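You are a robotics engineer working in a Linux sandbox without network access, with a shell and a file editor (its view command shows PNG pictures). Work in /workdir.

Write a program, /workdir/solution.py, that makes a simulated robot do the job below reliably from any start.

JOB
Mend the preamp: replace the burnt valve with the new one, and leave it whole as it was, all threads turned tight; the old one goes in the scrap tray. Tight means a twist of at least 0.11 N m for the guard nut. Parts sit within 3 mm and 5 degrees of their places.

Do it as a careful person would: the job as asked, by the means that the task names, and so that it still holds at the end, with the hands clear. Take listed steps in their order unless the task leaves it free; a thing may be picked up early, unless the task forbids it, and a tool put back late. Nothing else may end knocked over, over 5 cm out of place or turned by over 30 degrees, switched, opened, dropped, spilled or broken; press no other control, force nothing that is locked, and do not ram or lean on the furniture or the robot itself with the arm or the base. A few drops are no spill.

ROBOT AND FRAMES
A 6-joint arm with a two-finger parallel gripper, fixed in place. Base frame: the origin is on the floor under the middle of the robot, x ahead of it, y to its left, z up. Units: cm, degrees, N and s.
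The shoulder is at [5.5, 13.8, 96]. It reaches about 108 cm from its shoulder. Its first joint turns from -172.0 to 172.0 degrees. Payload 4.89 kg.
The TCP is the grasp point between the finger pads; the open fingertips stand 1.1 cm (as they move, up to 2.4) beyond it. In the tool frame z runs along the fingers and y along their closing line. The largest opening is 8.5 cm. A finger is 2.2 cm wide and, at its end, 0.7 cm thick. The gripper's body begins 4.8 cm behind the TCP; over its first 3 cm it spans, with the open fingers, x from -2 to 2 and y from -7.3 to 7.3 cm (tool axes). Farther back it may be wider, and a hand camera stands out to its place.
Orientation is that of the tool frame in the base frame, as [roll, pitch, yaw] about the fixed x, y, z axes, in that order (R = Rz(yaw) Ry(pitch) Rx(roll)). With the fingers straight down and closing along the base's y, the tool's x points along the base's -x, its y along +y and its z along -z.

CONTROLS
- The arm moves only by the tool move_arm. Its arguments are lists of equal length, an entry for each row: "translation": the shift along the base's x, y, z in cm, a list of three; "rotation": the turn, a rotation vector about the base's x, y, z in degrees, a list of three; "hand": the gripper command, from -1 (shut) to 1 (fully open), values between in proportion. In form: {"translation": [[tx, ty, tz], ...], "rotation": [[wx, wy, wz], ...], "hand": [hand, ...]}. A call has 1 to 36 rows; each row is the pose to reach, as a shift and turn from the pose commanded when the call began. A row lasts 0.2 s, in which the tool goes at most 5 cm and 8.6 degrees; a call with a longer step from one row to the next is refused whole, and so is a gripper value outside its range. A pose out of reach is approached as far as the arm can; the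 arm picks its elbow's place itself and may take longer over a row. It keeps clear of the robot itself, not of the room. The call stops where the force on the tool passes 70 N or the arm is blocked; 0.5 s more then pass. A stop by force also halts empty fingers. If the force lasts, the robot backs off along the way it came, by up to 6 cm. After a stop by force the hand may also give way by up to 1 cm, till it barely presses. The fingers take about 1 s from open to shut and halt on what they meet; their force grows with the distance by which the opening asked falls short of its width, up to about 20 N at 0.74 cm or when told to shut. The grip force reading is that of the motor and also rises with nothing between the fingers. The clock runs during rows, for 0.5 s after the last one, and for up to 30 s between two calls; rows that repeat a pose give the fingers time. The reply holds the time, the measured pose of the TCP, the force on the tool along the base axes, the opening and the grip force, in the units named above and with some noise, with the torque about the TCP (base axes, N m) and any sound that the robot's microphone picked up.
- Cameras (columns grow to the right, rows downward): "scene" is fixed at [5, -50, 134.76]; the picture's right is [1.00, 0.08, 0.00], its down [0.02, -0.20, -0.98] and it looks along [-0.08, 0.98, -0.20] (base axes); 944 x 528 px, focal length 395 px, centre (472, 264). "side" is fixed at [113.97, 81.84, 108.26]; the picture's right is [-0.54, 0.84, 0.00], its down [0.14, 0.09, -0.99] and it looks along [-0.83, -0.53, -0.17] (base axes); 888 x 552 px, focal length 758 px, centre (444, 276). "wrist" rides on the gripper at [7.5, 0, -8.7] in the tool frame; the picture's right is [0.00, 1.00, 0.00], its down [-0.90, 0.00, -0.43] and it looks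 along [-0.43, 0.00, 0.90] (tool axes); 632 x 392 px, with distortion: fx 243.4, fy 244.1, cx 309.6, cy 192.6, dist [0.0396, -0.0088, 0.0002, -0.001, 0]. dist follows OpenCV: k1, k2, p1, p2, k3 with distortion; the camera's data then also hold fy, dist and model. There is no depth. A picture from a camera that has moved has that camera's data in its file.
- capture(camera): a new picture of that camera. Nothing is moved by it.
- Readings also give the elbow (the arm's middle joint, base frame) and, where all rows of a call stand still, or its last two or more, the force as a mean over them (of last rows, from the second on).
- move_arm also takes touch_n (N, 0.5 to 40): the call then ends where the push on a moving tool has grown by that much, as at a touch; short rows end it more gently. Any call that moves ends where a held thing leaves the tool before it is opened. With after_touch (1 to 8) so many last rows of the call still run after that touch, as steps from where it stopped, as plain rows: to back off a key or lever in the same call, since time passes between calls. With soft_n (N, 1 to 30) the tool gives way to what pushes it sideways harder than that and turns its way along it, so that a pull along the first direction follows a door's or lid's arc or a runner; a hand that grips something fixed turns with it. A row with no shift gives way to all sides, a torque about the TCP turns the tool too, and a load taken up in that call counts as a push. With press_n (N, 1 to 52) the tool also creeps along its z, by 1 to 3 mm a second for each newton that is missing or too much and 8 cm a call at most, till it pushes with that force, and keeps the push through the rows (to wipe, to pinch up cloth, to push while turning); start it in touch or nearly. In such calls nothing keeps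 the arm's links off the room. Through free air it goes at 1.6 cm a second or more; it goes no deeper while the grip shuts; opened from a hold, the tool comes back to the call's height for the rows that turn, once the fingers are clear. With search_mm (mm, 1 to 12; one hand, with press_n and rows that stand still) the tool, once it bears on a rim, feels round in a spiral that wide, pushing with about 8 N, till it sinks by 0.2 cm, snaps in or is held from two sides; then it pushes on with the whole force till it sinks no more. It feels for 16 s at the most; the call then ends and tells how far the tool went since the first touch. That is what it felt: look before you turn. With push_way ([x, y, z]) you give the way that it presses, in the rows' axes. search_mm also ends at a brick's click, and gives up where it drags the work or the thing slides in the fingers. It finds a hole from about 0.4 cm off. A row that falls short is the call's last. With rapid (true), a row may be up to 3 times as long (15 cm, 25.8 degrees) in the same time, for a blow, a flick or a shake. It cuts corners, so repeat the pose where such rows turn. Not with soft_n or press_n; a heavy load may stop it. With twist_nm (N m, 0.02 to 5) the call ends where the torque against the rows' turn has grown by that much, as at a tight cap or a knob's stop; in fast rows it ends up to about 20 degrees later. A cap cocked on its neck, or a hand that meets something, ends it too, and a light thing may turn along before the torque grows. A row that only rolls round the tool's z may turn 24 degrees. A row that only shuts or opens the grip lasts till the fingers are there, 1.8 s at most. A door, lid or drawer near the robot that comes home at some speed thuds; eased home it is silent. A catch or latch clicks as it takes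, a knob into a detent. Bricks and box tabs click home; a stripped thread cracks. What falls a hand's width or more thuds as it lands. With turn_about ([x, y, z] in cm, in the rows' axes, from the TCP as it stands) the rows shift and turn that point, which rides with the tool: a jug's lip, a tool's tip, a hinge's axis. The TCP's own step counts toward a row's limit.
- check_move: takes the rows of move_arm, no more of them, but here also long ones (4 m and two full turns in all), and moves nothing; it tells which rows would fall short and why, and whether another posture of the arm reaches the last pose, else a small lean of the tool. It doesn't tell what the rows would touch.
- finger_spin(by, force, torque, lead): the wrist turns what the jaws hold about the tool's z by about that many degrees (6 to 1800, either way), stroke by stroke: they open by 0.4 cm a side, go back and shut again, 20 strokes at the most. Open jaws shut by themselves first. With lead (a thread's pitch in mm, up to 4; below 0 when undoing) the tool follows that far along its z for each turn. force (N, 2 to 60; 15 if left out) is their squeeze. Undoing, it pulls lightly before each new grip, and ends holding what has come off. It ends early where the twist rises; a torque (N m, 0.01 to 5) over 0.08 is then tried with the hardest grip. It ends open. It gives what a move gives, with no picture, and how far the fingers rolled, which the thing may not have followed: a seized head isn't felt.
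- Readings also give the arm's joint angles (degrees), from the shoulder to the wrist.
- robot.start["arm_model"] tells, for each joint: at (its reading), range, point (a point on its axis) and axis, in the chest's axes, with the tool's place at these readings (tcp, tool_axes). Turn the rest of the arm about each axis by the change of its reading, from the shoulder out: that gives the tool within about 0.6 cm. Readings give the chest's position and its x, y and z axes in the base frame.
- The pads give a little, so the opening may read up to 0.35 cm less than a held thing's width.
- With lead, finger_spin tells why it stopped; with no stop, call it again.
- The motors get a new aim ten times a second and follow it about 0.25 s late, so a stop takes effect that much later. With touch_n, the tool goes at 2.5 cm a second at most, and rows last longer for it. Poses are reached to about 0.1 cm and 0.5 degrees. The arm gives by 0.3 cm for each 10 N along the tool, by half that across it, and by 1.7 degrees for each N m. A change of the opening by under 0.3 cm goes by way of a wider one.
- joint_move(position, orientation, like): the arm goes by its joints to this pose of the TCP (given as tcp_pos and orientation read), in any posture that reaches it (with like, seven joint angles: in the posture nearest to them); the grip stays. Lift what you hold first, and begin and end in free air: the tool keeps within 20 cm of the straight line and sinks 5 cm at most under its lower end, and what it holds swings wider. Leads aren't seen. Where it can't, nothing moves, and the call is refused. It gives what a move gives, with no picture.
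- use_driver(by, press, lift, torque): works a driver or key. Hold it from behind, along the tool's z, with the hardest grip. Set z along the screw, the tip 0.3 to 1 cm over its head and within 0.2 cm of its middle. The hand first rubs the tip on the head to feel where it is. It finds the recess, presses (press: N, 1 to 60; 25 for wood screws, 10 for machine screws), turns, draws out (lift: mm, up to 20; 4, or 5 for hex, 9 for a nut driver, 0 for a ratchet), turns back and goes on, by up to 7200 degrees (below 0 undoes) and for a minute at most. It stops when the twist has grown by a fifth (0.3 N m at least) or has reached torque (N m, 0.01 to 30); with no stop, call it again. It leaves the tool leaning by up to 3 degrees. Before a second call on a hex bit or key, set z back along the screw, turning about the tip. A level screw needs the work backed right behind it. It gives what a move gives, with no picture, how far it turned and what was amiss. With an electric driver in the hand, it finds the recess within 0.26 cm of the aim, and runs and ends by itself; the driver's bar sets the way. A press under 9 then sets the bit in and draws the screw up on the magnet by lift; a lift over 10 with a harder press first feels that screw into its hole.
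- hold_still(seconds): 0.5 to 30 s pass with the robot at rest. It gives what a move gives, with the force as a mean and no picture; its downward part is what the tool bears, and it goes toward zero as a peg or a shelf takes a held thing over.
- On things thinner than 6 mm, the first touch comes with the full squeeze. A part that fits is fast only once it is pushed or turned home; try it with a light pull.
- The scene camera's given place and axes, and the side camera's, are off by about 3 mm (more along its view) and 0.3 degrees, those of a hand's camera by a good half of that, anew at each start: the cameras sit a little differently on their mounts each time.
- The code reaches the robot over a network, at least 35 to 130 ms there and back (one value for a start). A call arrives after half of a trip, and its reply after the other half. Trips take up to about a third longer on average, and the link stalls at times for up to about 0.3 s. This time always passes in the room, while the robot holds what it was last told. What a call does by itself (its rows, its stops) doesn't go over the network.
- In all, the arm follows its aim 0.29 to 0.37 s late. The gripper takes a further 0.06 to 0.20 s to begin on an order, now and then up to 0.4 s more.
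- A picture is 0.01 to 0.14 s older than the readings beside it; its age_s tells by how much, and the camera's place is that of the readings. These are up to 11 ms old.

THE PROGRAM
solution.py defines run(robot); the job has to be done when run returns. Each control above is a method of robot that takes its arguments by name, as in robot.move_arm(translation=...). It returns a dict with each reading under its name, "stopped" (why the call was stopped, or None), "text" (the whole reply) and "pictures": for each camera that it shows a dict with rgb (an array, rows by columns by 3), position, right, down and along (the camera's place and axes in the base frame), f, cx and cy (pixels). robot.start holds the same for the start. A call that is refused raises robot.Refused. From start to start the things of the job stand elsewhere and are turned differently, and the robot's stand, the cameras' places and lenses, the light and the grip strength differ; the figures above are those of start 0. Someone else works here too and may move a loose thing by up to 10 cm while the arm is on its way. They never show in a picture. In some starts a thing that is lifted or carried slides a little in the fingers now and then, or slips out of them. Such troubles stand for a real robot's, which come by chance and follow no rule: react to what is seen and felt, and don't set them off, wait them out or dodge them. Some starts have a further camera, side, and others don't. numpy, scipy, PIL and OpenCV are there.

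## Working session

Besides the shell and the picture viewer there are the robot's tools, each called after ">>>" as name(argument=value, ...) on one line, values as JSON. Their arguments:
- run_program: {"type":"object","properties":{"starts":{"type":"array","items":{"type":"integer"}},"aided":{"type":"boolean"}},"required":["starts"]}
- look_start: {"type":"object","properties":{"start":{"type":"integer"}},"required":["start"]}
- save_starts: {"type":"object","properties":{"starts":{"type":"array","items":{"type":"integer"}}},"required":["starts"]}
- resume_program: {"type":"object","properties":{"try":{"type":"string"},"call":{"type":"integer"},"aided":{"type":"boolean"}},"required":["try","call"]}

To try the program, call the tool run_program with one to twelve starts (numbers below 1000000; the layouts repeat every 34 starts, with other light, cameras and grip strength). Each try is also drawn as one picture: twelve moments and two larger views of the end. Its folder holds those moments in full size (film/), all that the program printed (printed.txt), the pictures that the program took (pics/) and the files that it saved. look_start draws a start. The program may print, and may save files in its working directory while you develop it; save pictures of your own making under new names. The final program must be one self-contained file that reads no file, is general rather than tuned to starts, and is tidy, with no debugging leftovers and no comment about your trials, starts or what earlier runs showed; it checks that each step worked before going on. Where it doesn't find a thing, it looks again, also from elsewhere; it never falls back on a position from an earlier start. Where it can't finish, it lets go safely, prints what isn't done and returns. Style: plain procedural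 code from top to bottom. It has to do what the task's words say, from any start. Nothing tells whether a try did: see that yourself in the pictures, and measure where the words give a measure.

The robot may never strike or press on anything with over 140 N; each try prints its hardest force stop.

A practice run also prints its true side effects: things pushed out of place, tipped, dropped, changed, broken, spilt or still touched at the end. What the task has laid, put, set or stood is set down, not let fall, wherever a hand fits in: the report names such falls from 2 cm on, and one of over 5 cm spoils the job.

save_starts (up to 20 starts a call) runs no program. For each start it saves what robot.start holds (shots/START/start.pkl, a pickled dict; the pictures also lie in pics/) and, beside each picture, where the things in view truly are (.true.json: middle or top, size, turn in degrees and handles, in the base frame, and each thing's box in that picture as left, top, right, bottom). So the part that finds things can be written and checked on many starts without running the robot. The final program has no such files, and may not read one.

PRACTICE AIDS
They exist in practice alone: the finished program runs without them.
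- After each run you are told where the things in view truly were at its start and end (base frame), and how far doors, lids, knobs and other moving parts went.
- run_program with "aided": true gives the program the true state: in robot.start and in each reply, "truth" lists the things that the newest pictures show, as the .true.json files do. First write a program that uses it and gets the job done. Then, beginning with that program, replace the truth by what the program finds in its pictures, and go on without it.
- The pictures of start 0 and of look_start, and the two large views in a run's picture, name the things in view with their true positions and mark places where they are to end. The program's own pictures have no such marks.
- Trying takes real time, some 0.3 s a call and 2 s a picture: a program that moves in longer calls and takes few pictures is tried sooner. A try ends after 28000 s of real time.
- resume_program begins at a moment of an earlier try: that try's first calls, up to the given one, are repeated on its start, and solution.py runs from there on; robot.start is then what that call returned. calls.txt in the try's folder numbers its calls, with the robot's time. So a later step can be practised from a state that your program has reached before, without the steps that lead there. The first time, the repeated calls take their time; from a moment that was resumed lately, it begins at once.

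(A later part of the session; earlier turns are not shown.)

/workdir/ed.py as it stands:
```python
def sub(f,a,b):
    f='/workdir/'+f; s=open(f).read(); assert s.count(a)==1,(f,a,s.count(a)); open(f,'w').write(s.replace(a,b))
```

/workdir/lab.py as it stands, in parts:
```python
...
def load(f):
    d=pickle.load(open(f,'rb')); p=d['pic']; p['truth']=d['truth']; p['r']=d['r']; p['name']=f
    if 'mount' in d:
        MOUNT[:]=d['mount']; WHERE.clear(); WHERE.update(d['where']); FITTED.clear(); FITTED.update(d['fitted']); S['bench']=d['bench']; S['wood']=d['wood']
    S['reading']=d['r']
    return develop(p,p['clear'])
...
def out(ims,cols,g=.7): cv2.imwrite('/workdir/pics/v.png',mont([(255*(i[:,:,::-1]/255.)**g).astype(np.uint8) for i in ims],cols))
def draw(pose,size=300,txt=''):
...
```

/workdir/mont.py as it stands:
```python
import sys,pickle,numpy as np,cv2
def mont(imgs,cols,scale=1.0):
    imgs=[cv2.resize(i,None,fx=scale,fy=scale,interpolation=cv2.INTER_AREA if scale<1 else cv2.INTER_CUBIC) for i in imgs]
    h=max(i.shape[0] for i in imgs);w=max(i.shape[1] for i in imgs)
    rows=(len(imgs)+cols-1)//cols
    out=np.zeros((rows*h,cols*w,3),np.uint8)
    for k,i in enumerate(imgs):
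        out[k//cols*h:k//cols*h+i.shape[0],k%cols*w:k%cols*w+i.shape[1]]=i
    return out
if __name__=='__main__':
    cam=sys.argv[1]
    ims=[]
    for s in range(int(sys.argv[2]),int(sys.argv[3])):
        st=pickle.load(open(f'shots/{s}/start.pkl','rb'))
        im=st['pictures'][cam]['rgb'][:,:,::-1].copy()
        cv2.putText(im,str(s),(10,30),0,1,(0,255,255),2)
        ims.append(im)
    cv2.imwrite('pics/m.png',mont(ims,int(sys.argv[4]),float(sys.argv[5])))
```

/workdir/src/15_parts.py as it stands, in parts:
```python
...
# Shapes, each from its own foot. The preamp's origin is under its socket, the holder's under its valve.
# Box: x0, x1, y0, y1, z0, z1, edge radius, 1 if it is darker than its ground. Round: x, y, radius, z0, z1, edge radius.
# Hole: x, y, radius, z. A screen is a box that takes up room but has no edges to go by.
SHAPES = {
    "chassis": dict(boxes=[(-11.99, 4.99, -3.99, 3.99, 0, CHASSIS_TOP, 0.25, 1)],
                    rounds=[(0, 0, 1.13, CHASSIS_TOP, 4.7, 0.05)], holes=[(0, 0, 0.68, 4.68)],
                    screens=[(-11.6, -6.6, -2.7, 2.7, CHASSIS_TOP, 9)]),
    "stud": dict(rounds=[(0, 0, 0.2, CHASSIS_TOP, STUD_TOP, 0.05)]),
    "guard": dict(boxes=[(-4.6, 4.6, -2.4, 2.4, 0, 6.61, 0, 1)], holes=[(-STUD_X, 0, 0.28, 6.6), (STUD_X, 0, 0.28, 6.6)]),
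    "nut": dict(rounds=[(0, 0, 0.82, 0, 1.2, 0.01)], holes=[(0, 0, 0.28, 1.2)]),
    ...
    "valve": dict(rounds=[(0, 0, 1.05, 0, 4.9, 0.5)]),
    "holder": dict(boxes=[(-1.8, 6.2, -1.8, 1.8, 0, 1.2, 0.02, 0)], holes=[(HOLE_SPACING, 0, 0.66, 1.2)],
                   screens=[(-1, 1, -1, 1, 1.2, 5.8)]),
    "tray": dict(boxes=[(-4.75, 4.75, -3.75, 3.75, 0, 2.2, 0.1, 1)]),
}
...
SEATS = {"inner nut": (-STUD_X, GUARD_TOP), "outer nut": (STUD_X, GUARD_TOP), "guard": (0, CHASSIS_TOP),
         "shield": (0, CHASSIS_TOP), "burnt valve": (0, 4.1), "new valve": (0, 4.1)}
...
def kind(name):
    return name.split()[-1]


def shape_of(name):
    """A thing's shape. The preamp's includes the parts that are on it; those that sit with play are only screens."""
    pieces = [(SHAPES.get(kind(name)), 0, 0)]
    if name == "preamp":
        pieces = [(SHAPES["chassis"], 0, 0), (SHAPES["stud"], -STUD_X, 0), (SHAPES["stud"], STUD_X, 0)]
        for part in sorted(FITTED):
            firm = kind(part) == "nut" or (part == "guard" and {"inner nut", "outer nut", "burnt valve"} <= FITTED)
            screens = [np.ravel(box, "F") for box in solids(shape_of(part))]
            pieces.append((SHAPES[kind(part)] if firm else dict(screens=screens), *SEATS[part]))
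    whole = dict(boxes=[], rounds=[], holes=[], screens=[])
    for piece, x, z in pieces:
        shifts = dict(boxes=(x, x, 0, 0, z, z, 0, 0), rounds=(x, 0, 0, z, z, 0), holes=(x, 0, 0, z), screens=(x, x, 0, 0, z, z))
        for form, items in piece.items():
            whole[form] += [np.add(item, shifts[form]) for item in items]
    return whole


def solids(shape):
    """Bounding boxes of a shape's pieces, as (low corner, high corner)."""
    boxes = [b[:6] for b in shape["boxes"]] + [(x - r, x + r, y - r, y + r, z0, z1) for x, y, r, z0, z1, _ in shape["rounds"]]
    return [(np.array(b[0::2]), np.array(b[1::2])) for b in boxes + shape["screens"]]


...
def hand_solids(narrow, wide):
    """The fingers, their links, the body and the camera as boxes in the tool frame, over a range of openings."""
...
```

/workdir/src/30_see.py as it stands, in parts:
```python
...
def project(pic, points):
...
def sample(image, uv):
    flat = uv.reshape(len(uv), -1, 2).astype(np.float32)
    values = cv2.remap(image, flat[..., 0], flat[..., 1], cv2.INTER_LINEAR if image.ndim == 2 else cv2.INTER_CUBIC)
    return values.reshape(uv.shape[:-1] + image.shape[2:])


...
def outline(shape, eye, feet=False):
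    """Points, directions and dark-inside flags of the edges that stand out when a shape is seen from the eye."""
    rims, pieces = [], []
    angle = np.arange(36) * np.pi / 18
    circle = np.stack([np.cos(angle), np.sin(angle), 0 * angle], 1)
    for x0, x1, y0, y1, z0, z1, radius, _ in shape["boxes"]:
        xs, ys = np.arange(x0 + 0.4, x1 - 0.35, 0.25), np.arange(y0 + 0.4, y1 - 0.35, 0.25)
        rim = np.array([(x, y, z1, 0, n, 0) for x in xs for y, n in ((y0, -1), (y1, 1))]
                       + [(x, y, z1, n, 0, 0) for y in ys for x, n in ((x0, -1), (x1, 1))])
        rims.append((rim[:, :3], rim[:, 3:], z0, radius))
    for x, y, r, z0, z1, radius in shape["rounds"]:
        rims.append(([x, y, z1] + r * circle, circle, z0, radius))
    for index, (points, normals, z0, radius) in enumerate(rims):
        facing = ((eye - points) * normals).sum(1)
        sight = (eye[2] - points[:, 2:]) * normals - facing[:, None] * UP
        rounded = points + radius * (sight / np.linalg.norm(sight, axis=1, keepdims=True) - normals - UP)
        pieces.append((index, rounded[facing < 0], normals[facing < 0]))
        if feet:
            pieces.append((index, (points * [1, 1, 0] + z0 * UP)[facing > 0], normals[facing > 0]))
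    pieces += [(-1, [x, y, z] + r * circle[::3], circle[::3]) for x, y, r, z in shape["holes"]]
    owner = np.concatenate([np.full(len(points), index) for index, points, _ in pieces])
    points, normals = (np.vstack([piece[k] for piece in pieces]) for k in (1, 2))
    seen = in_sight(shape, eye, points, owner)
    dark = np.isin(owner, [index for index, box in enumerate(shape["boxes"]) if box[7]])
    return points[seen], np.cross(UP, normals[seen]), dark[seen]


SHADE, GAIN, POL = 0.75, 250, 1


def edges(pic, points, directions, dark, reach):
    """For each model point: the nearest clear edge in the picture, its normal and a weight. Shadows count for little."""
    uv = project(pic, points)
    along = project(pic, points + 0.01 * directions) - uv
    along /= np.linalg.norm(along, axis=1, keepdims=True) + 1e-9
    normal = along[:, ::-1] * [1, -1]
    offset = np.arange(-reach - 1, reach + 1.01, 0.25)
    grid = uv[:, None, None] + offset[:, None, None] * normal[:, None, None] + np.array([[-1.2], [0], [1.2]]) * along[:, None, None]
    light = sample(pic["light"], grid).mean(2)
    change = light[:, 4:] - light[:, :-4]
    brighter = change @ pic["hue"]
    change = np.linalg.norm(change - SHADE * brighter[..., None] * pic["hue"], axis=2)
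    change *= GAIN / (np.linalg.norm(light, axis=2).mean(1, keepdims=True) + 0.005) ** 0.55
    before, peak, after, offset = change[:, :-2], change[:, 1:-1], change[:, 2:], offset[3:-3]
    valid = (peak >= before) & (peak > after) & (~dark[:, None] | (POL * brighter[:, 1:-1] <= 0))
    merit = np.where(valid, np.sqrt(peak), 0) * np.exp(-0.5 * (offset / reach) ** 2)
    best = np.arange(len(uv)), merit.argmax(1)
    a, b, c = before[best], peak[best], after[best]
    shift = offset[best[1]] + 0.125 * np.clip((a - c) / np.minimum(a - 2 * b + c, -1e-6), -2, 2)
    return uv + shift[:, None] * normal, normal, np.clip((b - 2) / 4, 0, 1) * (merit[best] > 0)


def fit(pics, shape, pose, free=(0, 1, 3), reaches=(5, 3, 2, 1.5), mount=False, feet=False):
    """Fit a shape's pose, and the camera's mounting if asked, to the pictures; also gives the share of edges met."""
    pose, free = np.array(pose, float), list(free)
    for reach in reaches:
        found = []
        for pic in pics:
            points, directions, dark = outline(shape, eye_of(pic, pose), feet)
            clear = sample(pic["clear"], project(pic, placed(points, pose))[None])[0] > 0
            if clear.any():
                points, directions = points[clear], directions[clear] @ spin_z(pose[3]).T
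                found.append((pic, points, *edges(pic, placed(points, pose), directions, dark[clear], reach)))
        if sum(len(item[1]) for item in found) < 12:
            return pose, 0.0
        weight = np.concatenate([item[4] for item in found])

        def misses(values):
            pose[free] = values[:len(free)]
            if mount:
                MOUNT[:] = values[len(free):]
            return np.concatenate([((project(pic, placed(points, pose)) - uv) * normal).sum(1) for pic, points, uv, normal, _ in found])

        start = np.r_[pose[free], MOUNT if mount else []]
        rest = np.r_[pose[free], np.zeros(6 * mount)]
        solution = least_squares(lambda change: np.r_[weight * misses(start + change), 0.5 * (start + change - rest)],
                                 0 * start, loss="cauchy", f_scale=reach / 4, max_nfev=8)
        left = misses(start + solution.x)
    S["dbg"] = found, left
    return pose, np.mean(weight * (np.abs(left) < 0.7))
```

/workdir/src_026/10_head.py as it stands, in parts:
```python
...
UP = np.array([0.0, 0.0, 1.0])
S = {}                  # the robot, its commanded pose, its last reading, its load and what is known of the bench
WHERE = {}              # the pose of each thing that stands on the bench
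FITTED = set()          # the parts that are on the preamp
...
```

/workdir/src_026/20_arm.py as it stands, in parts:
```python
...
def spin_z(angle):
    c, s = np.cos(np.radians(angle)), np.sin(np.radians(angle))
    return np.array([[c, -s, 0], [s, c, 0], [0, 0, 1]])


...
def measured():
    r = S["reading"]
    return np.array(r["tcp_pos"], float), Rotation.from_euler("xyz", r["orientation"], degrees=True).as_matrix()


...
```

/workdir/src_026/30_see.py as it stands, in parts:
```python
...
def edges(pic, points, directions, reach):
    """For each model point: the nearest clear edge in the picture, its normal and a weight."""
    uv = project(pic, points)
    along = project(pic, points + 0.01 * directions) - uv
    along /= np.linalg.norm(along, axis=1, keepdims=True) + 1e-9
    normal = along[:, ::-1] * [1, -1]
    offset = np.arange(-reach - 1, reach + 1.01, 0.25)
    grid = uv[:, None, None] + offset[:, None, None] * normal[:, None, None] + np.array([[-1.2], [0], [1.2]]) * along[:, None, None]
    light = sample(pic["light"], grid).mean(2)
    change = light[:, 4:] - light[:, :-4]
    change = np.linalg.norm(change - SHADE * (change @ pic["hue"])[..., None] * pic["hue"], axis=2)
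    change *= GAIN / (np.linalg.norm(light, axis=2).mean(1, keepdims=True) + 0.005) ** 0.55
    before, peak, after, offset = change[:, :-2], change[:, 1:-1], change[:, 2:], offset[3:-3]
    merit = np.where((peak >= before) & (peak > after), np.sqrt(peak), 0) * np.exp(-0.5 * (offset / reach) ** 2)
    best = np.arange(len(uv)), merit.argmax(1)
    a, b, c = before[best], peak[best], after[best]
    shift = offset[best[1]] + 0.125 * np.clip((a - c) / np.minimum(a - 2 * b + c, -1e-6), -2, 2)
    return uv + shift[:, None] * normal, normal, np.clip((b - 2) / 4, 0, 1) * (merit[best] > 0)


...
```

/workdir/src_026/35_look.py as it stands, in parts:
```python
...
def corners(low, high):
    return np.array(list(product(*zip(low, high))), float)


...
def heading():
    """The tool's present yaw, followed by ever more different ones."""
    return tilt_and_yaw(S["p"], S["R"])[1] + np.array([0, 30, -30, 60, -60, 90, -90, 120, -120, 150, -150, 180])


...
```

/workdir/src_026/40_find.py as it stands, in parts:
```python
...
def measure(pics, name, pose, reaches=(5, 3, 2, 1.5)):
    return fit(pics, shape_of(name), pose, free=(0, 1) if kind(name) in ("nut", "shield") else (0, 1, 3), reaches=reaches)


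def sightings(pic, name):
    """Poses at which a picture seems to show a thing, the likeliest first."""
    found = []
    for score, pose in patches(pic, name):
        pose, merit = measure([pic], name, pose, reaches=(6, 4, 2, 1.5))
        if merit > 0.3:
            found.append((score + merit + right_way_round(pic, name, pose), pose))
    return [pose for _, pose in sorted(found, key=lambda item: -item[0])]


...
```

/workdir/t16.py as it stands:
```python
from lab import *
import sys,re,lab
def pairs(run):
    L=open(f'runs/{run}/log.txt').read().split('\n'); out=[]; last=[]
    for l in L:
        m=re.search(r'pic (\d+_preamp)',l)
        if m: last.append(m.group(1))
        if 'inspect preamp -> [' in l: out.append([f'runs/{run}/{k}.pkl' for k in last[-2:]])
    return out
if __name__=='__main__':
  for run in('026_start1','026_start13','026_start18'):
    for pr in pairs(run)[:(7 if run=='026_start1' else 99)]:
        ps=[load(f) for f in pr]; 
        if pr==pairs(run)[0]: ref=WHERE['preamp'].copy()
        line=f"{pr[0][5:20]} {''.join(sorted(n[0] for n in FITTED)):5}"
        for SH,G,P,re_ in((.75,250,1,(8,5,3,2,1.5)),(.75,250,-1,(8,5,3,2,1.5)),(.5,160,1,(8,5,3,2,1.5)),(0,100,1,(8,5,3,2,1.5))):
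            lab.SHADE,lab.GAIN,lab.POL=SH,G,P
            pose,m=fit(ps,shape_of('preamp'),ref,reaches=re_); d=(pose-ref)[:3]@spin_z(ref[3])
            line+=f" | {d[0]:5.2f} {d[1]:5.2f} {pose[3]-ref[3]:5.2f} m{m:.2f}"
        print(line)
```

```bash
cd /workdir && python3 - <<'E'
from ed import sub
sub('src/15_parts.py','''# Box: x0, x1, y0, y1, z0, z1, edge radius, 1 if it is darker than its ground. Round: x, y, radius, z0, z1, edge radius.
# Hole: x, y, radius, z. A screen''','''# Box: x0, x1, y0, y1, z0, z1, edge radius, tint (1 if it is redder than its ground, -1 if less red).
# Round: x, y, radius, z0, z1, edge radius. Hole: x, y, radius, z. A screen''')
sub('src/15_parts.py','6.61, 0, 1)]','6.61, 0, -1)]')
sub('src/15_parts.py','1.2, 0.02, 0)]','1.2, 0.02, -1)]')
sub('src/15_parts.py','2.2, 0.1, 1)]','2.2, 0.1, -1)]')
sub('src/30_see.py','Points, directions and dark-inside flags','Points, directions and tints')
sub('src/30_see.py','''    dark = np.isin(owner, [index for index, box in enumerate(shape["boxes"]) if box[7]])
    return points[seen], np.cross(UP, normals[seen]), dark[seen]''','''    tints = np.array([box[7] for box in shape["boxes"]] + [0] * (len(shape["rounds"]) + 1))
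    return points[seen], np.cross(UP, normals[seen]), tints[owner[seen]]''')
sub('src/30_see.py','def edges(pic, points, directions, dark, reach)','def edges(pic, points, directions, tints, reach)')
sub('src/30_see.py','''    brighter = change @ pic["hue"]
    change = np.linalg.norm(change - SHADE * brighter[..., None] * pic["hue"], axis=2)
''','''    change = np.linalg.norm(change - SHADE * (change @ pic["hue"])[..., None] * pic["hue"], axis=2)
''')
sub('src/30_see.py','''    valid = (peak >= before) & (peak > after) & (~dark[:, None] | (POL * brighter[:, 1:-1] <= 0))
''','''    redness = sample(pic["tones"], grid).mean(2)[..., 0]
    tinted = (tints[:, None] == 0) | (tints[:, None] * (redness[:, 6:] - redness[:, :-6]) > POL)
    valid = (peak >= before) & (peak > after) & tinted
''')
sub('src/30_see.py','points, directions, dark = outline','points, directions, tints = outline')
sub('src/30_see.py','dark[clear]','tints[clear]')
sub('t16.py','((.75,250,1,(8,5,3,2,1.5)),(.75,250,-1,(8,5,3,2,1.5)),(.5,160,1,(8,5,3,2,1.5)),(0,100,1,(8,5,3,2,1.5)))','((.75,250,0,(8,5,3,2,1.5)),(.75,250,.03,(8,5,3,2,1.5)),(.5,160,.03,(8,5,3,2,1.5)),(0,100,.04,(8,5,3,2,1.5)))')
E
python3 t16.py
```

```text
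026_start1/015_ bgios | -0.00  0.01  0.05 m0.91 | -0.00  0.01  0.05 m0.87 | -0.01  0.01  0.04 m0.84 | -0.01  0.01  0.03 m0.81
026_start1/019_ bgis  |  0.01  0.01 -0.01 m0.94 |  0.01  0.01 -0.01 m0.93 |  0.01  0.00 -0.01 m0.95 |  0.01  0.00 -0.02 m0.95
026_start1/023_ bgs   | -0.02 -0.01  0.01 m0.91 | -0.02 -0.01  0.01 m0.90 | -0.02 -0.01  0.01 m0.91 | -0.02 -0.01  0.01 m0.91
026_start1/027_ bs    | -0.06  0.02 -0.00 m0.82 | -0.06  0.02  0.01 m0.83 | -0.06  0.03  0.05 m0.84 | -0.07  0.03  0.05 m0.82
026_start1/031_ b     | -0.03  0.01 -0.06 m0.89 | -0.03  0.01 -0.06 m0.88 | -0.03  0.01 -0.05 m0.87 | -0.04  0.02 -0.02 m0.86
026_start1/036_       | -0.01  0.01  0.01 m0.90 | -0.01  0.01  0.01 m0.88 | -0.00  0.01  0.06 m0.90 | -0.00  0.01  0.06 m0.85
026_start1/040_ n     | -0.03 -0.01 -0.00 m0.90 | -0.03 -0.01 -0.00 m0.87 | -0.04 -0.01  0.03 m0.85 | -0.04 -0.01  0.05 m0.83
026_start13/015 bgios | -0.01 -0.02  0.02 m0.72 | -0.01 -0.02  0.00 m0.66 | -0.00 -0.02 -0.00 m0.62 | -0.00 -0.01 -0.10 m0.51
026_start13/019 bgis  |  0.01 -0.02  0.02 m0.75 |  0.01 -0.02 -0.02 m0.68 |  0.01 -0.02 -0.05 m0.71 |  0.01 -0.03 -0.06 m0.72
026_start13/023 bgs   | -0.00 -0.03  0.02 m0.66 | -0.00 -0.01 -0.27 m0.58 |  0.00 -0.01 -0.29 m0.58 |  0.00 -0.02 -0.28 m0.60
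026_start13/027 bs    | -0.03 -0.02 -0.03 m0.57 | -0.02  0.01 -0.46 m0.52 | -0.02  0.04 -0.27 m0.51 | -0.02  0.04 -0.22 m0.50
026_start13/031 b     | -0.03  0.00 -0.07 m0.59 | -0.02  0.03 -0.20 m0.56 | -0.02  0.03 -0.19 m0.54 | -0.02  0.04 -0.17 m0.53
026_start13/036       | -0.01  0.00  0.01 m0.65 | -0.01  0.01 -0.41 m0.61 | -0.01  0.02 -0.31 m0.61 | -0.00  0.02 -0.37 m0.60
026_start13/040 n     | -0.02 -0.00  0.15 m0.64 | -0.01  0.00 -0.05 m0.63 | -0.01  0.01 -0.19 m0.58 | -0.01  0.00 -0.23 m0.56
026_start13/045 ns    | -0.00 -0.01 -0.66 m0.57 |  0.01  0.03 -0.49 m0.49 |  0.02  0.04 -0.42 m0.51 |  0.02  0.05 -0.39 m0.49
026_start13/050 gns   | -0.03 -0.01 -0.05 m0.69 | -0.03 -0.01 -0.07 m0.62 | -0.03 -0.01 -0.10 m0.62 | -0.03 -0.01 -0.09 m0.59
026_start13/054 gns   |  0.01 -0.02 -0.48 m0.69 |  0.01 -0.01 -0.46 m0.67 |  0.02 -0.02 -0.47 m0.67 |  0.02 -0.02 -0.47 m0.65
026_start13/059 gins  |  0.02 -0.03 -0.01 m0.73 |  0.02 -0.03 -0.03 m0.67 |  0.02 -0.03 -0.04 m0.69 |  0.02 -0.04 -0.05 m0.71
026_start13/063 gins  |  0.00 -0.04 -0.11 m0.72 |  0.00 -0.04 -0.13 m0.66 |  0.00 -0.04 -0.15 m0.67 |  0.00 -0.04 -0.16 m0.69
026_start18/015 bgios |  0.02 -0.01  0.08 m0.78 |  0.02 -0.01  0.08 m0.71 |  0.02 -0.01  0.06 m0.66 |  0.02 -0.01  0.06 m0.64
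026_start18/019 bgis  |  0.02 -0.03  0.08 m0.83 |  0.02 -0.03  0.08 m0.82 |  0.02 -0.03  0.08 m0.84 |  0.02 -0.03  0.08 m0.86
026_start18/023 bgs   | -0.01 -0.01  0.03 m0.86 | -0.01 -0.01  0.03 m0.84 | -0.00 -0.01  0.02 m0.87 |  0.01 -0.02  0.01 m0.89
026_start18/027 bs    | -0.01 -0.02  0.03 m0.79 | -0.01 -0.02  0.02 m0.78 | -0.01 -0.02  0.04 m0.73 | -0.01 -0.01  0.06 m0.69
026_start18/031 b     | -0.00 -0.02  0.12 m0.82 | -0.00 -0.02  0.13 m0.79 | -0.00 -0.01  0.15 m0.71 |  0.00 -0.01  0.16 m0.69
026_start18/036       | -0.00 -0.00  0.07 m0.84 | -0.01 -0.00  0.07 m0.83 | -0.00 -0.00  0.06 m0.78 |  0.00 -0.00  0.05 m0.74
026_start18/040 n     | -0.01 -0.03  0.19 m0.82 | -0.01 -0.03  0.19 m0.81 | -0.01 -0.02  0.23 m0.77 | -0.01 -0.02  0.25 m0.70
026_start18/045 ns    | -0.03 -0.00  0.13 m0.82 | -0.03 -0.01  0.12 m0.81 | -0.03 -0.00  0.14 m0.76 | -0.03 -0.00  0.14 m0.75
026_start18/050 gns   | -0.10  0.00  0.12 m0.83 | -0.10  0.00  0.13 m0.82 |  0.48  0.00  0.10 m0.73 |  0.48  0.00  0.10 m0.72
026_start18/055 gins  | -0.06 -0.01  0.10 m0.84 | -0.06 -0.01  0.09 m0.83 | -0.06 -0.01  0.09 m0.85 | -0.06 -0.01  0.09 m0.84
```

```bash
cd /workdir && cat > t17.py <<'E'
from t16 import *
import lab
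ims=[]
for run,k in (('026_start13',7),('026_start13',4)):
    pr=pairs(run)[k]; ps=[load(f) for f in pr]
    ref=pickle.load(open(pairs(run)[0][0],'rb'))['where']['preamp']
    lab.SHADE,lab.GAIN,lab.POL=.75,250,0
    pose,m=fit(ps,shape_of('preamp'),ref,reaches=(2,1.5,1.5)); ims+=draw(pose,620,f'{pr[0][5:]} {m:.2f}')
out(ims,2)
E
python3 t17.py
```

```text
(no output)
```

View /workdir/pics/v.png

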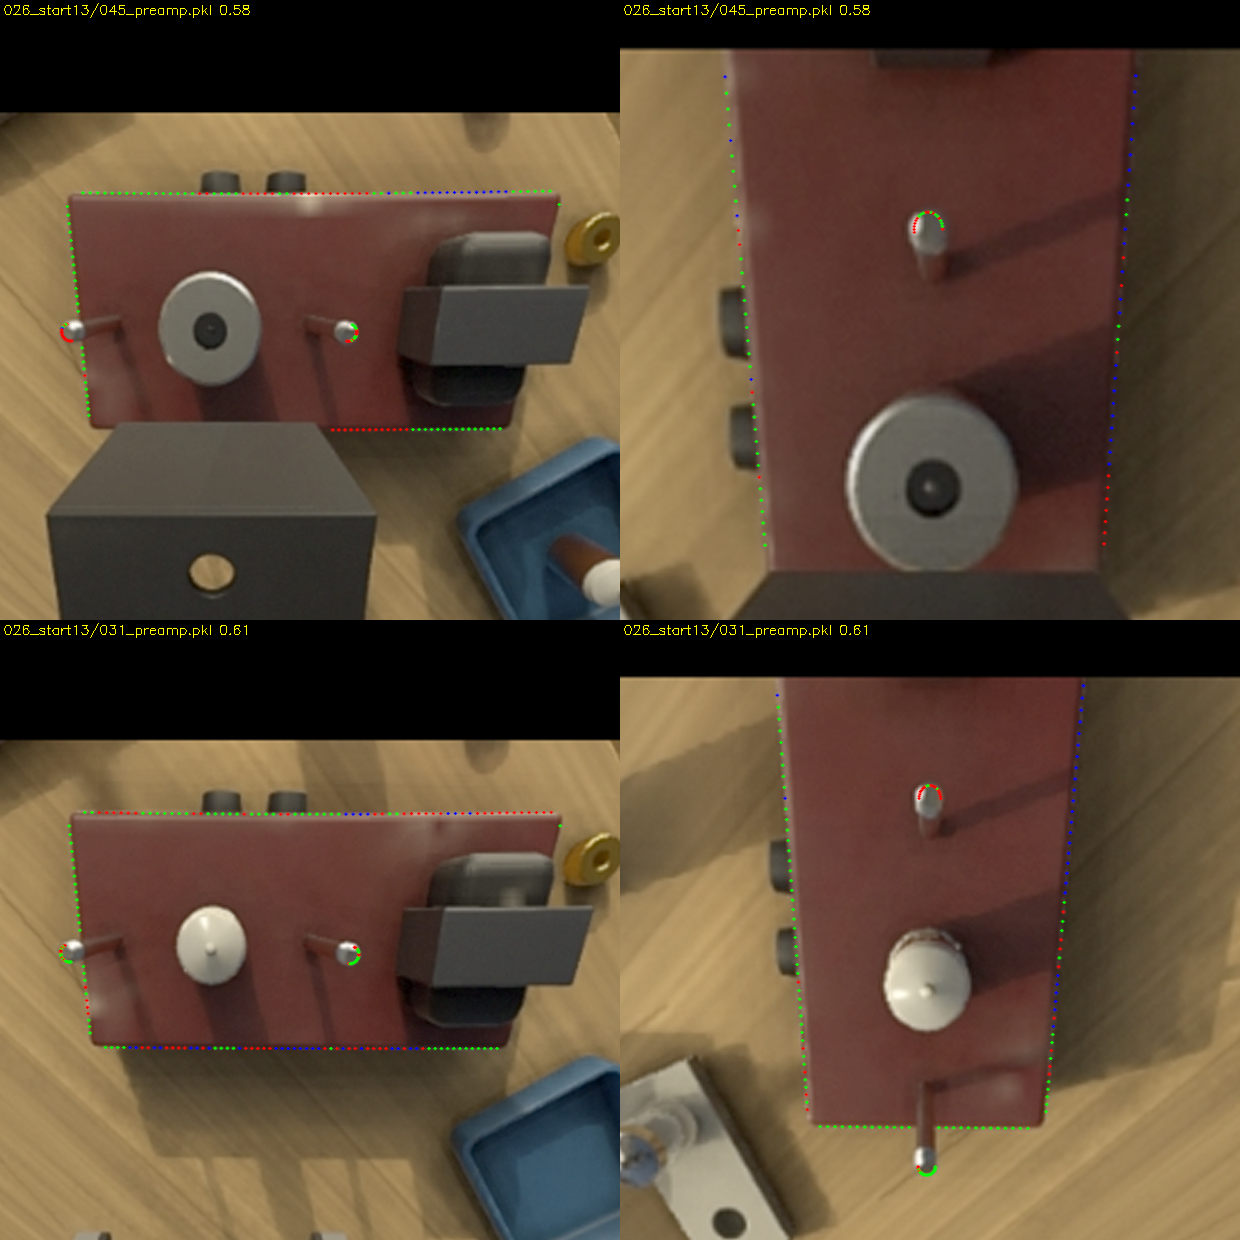

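```bash
cd /workdir && python3 - <<'E'
from ed import sub
sub('src/15_parts.py','''            firm = kind(part) == "nut" or (part == "guard" and {"inner nut", "outer nut", "burnt valve"} <= FITTED)
            screens = [np.ravel(box, "F") for box in solids(shape_of(part))]
            pieces.append((SHAPES[kind(part)] if firm else dict(screens=screens), *SEATS[part]))''','''            screen = dict(screens=[np.ravel(box, "F") for box in solids(shape_of(part))])
            pieces.append((screen if kind(part) in ("shield", "valve") else SHAPES[kind(part)], *SEATS[part]))''')
sub('src/15_parts.py','those that sit with play are only screens','valve and shield, which have play, only as screens')
sub('src/30_see.py','''SHADE, GAIN, POL = 0.75, 250, 1


''','')
sub('src/30_see.py','SHADE * (','0.75 * (')
sub('src/30_see.py','GAIN /','250 /')
sub('src/30_see.py','''    tinted = (tints[:, None] == 0) | (tints[:, None] * (redness[:, 6:] - redness[:, :-6]) > POL)
    valid = (peak >= before) & (peak > after) & tinted
''','''    valid = (peak >= before) & (peak > after) & (tints[:, None] * (redness[:, 6:] - redness[:, :-6]) >= 0)
''')
sub('src/40_find.py','''def sightings(pic, name):''','''def best(fits):
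    return max(fits, key=lambda item: item[1])


def refine(pics, name, pose):
    """The best of the fits that start from a pose, from a rough fit, and from small changes of that."""
    rough, _ = measure(pics, name, pose, reaches=(8, 5, 3))
    nudges = np.array([[0.2, 0, 0, 0], [0, 0.2, 0, 0], [0, 0, 0, 1.2]])
    return best(measure(pics, name, start, reaches=(3, 2, 1.5)) for start in (pose, rough, *(rough + nudges), *(rough - nudges)))


def sightings(pic, name):''')
E
cat > t19.py <<'E'
from t16 import *
rng=np.random.default_rng(0)
for run in('026_start1','026_start13','026_start18'):
    for pr in pairs(run)[:(7 if run=='026_start1' else 99)]:
        ps=[load(f) for f in pr]; 
        if pr==pairs(run)[0]: ref=WHERE['preamp'].copy()
        line=f"{pr[0][5:20]} {''.join(sorted(n[0] for n in FITTED)):5}"
        for k in (0,.3,.6):
            t=time.time(); pose,m=refine(ps,'preamp',ref+k*rng.uniform(-1,1,4)*[1,1,0,5]); d=(pose-ref)[:3]@spin_z(ref[3])
            line+=f" | {d[0]:5.2f} {d[1]:5.2f} {pose[3]-ref[3]:5.2f} m{m:.2f}"
        print(line,[round(measure([p],'preamp',pose,reaches=(1.5,))[1],2) for p in ps],round(time.time()-t,1))
E
python3 t19.py
cat > t20.py <<'E'
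from lab import *
import re,sys
def handmask(pic):
    (at, axes), opening = measured(), S["reading"]["opening"]
    clear = np.ones(pic["rgb"].shape[:2], np.uint8)
    for hull in [at + corners(*box) @ axes.T for box in hand_solids(opening, opening)[:5]]:
        cv2.fillConvexPoly(clear, cv2.convexHull(np.clip(project(pic, hull), -5000, 5000).astype(np.int32)), 0)
    return dict(pic,clear=cv2.erode(clear, np.ones((7, 7)), borderValue=0))
ims=[]
for run in sys.argv[1:]:
    for l in open(f'runs/{run}/log.txt'):
        m=re.search(r'pic (\d+_\w+) +inhand \[(.*?)\] foot \[(.*?)\]',l)
        if not m or int(m.group(1)[:3])%2 and 'preamp' in l: continue
        p=handmask(load(f'runs/{run}/{m.group(1)}.pkl')); ih=np.array(m.group(2).split(),float); foot=np.array(m.group(3).split(),float)
        at,axes=measured(); t=min(p['truth'],key=lambda t:np.linalg.norm(np.array(t.get('centre',[0,0,0]))-at-axes@ih)); name=t['name']
        pose=np.r_[at+axes@foot,heading()[0]]
        fs=[fit([p],shape_of(name),pose+[0,0,dz,0],free=(2,),reaches=(3,2,1.5),feet=True) for dz in np.arange(-1.6,1.3,.4)]
        q,mer=best(fs); fit([p],shape_of(name),q,free=(2,),reaches=(1.5,),feet=True)
        true=t['centre'][2]-t['size'][2]/2-pose[2]
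        others=[f[1] for f in fs if abs(f[0][2]-q[2])>.2]
        print(run,m.group(1),name,f'true {true:5.2f} fit {q[2]-pose[2]:5.2f} err {q[2]-pose[2]-true:5.2f} m {mer:.2f} next {max(others,default=0):.2f} n {len(S["dbg"][1])} dx {ih[0]-foot[0]:.2f}')
        if 'guard'!=name.split()[-1]: ims+=draw(q,200,m.group(1))
out(ims[:24],6)
E
python3 t20.py 026_start1 026_start13 026_start18
```

```text
026_start1/015_ bgios | -0.00  0.01  0.05 m0.91 | -0.00  0.01  0.05 m0.91 | -0.23  0.01  0.05 m0.69 [np.float64(0.7), np.float64(0.7)] 1.0
026_start1/019_ bgis  |  0.00  0.01  0.01 m0.94 |  0.00  0.01  0.01 m0.94 |  0.00  0.01  0.02 m0.93 [np.float64(0.93), np.float64(0.94)] 0.9
026_start1/023_ bgs   | -0.00 -0.01  0.02 m0.93 | -0.01 -0.01  0.02 m0.93 | -0.00 -0.01  0.03 m0.93 [np.float64(0.92), np.float64(0.96)] 0.8
026_start1/027_ bs    | -0.06  0.03  0.03 m0.85 | -0.06  0.03  0.03 m0.85 | -0.06  0.03  0.02 m0.85 [np.float64(0.88), np.float64(0.84)] 0.8
026_start1/031_ b     | -0.03  0.01 -0.06 m0.90 | -0.03  0.01 -0.06 m0.90 | -0.03  0.01 -0.06 m0.90 [np.float64(0.88), np.float64(0.93)] 0.8
026_start1/036_       | -0.01  0.01  0.01 m0.90 | -0.01  0.01  0.01 m0.90 | -0.01  0.01  0.01 m0.90 [np.float64(0.89), np.float64(0.94)] 0.8
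026_start1/040_ n     | -0.03 -0.01 -0.00 m0.90 | -0.03 -0.01 -0.00 m0.90 | -0.03 -0.01 -0.00 m0.90 [np.float64(0.88), np.float64(0.93)] 0.7
026_start13/015 bgios | -0.01 -0.02  0.02 m0.73 | -0.01 -0.02  0.01 m0.72 | -0.57 -0.02 -0.05 m0.50 [np.float64(0.47), np.float64(0.56)] 1.0
026_start13/019 bgis  | -0.00 -0.02  0.04 m0.76 | -0.00 -0.02  0.04 m0.76 | -0.00 -0.02  0.04 m0.77 [np.float64(0.69), np.float64(0.85)] 0.9
026_start13/023 bgs   | -0.01 -0.03  0.09 m0.78 | -0.01 -0.03  0.10 m0.78 |  0.32 -0.03  0.14 m0.60 [np.float64(0.56), np.float64(0.63)] 0.9
026_start13/027 bs    | -0.03 -0.02 -0.03 m0.58 | -0.03 -0.02 -0.02 m0.57 | -0.03 -0.02 -0.03 m0.57 [np.float64(0.49), np.float64(0.69)] 0.8
026_start13/031 b     | -0.03  0.02  0.20 m0.61 | -0.03  0.02  0.19 m0.61 | -0.03  0.01  0.11 m0.61 [np.float64(0.51), np.float64(0.71)] 0.8
026_start13/036       | -0.01  0.02 -0.08 m0.66 | -0.01  0.01 -0.09 m0.67 | -0.01  0.02 -0.07 m0.66 [np.float64(0.63), np.float64(0.71)] 0.9
026_start13/040 n     | -0.02  0.00  0.14 m0.64 | -0.02 -0.00  0.14 m0.64 | -0.02 -0.00  0.17 m0.64 [np.float64(0.62), np.float64(0.68)] 0.8
026_start13/045 ns    | -0.01 -0.01  0.08 m0.60 |  0.00  0.00 -0.72 m0.61 | -0.01 -0.01  0.09 m0.59 [np.float64(0.63), np.float64(0.51)] 0.8
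026_start13/050 gns   | -0.01 -0.02  0.03 m0.74 | -0.01 -0.02  0.03 m0.74 | -0.01 -0.02  0.03 m0.74 [np.float64(0.73), np.float64(0.84)] 0.9
026_start13/054 gns   | -0.05 -0.05  0.09 m0.69 | -0.05 -0.05  0.09 m0.69 | -0.05 -0.05  0.10 m0.69 [np.float64(0.64), np.float64(0.7)] 0.9
026_start13/059 gins  | -0.03 -0.05 -0.07 m0.68 | -0.03 -0.05 -0.06 m0.68 | -0.03 -0.05 -0.06 m0.67 [np.float64(0.6), np.float64(0.72)] 0.9
026_start13/063 gins  | -0.01 -0.05 -0.10 m0.63 | -0.01 -0.05 -0.13 m0.63 |  0.55 -0.05  0.12 m0.51 [np.float64(0.47), np.float64(0.56)] 0.9
026_start18/015 bgios |  0.02 -0.01  0.07 m0.79 |  0.02 -0.01  0.07 m0.79 | -0.52 -0.01  0.10 m0.58 [np.float64(0.55), np.float64(0.61)] 0.8
026_start18/019 bgis  |  0.01 -0.03  0.06 m0.84 |  0.01 -0.03  0.06 m0.84 | -0.57 -0.03  0.10 m0.66 [np.float64(0.68), np.float64(0.64)] 0.9
026_start18/023 bgs   |  0.01 -0.02  0.02 m0.85 |  0.01 -0.02  0.03 m0.85 |  0.01 -0.02  0.02 m0.85 [np.float64(0.75), np.float64(0.92)] 0.8
026_start18/027 bs    | -0.01 -0.02  0.02 m0.80 | -0.01 -0.02  0.02 m0.80 | -0.01 -0.02  0.02 m0.80 [np.float64(0.83), np.float64(0.79)] 0.7
026_start18/031 b     |  0.00 -0.02  0.13 m0.82 |  0.00 -0.02  0.13 m0.82 | -0.00 -0.02  0.13 m0.82 [np.float64(0.85), np.float64(0.78)] 0.6
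026_start18/036       | -0.01 -0.00  0.06 m0.84 | -0.00 -0.00  0.07 m0.84 | -0.00 -0.00  0.07 m0.85 [np.float64(0.87), np.float64(0.88)] 0.7
026_start18/040 n     | -0.01 -0.03  0.19 m0.83 | -0.01 -0.03  0.18 m0.83 | -0.01 -0.03  0.20 m0.83 [np.float64(0.84), np.float64(0.85)] 0.7
026_start18/045 ns    | -0.03 -0.01  0.12 m0.83 | -0.03 -0.01  0.12 m0.83 | -0.03 -0.00  0.15 m0.83 [np.float64(0.84), np.float64(0.81)] 0.6
026_start18/050 gns   | -0.14 -0.02  0.00 m0.58 | -0.14 -0.02 -0.01 m0.57 |  0.37 -0.01  0.04 m0.46 [np.float64(0.45), np.float64(0.48)] 0.9
026_start18/055 gins  | -0.07 -0.02 -0.03 m0.54 | -0.07 -0.02 -0.04 m0.54 |  0.39 -0.02 -0.02 m0.43 [np.float64(0.47), np.float64(0.41)] 1.1Traceback (most recent call last):
  File "/workdir/t20.py", line 16, in <module>
    pose=np.r_[at+axes@foot,heading()[0]]
                            ~~~~~~~^^
  File "/workdir/src/35_look.py", line 54, in heading
    return tilt_and_yaw(S["p"], S["R"])[1] + np.array([0, 30, -30, 60, -60, 90, -90, 120, -120, 150, -150, 180])
                        ~^^^^^
KeyError: 'p'
```

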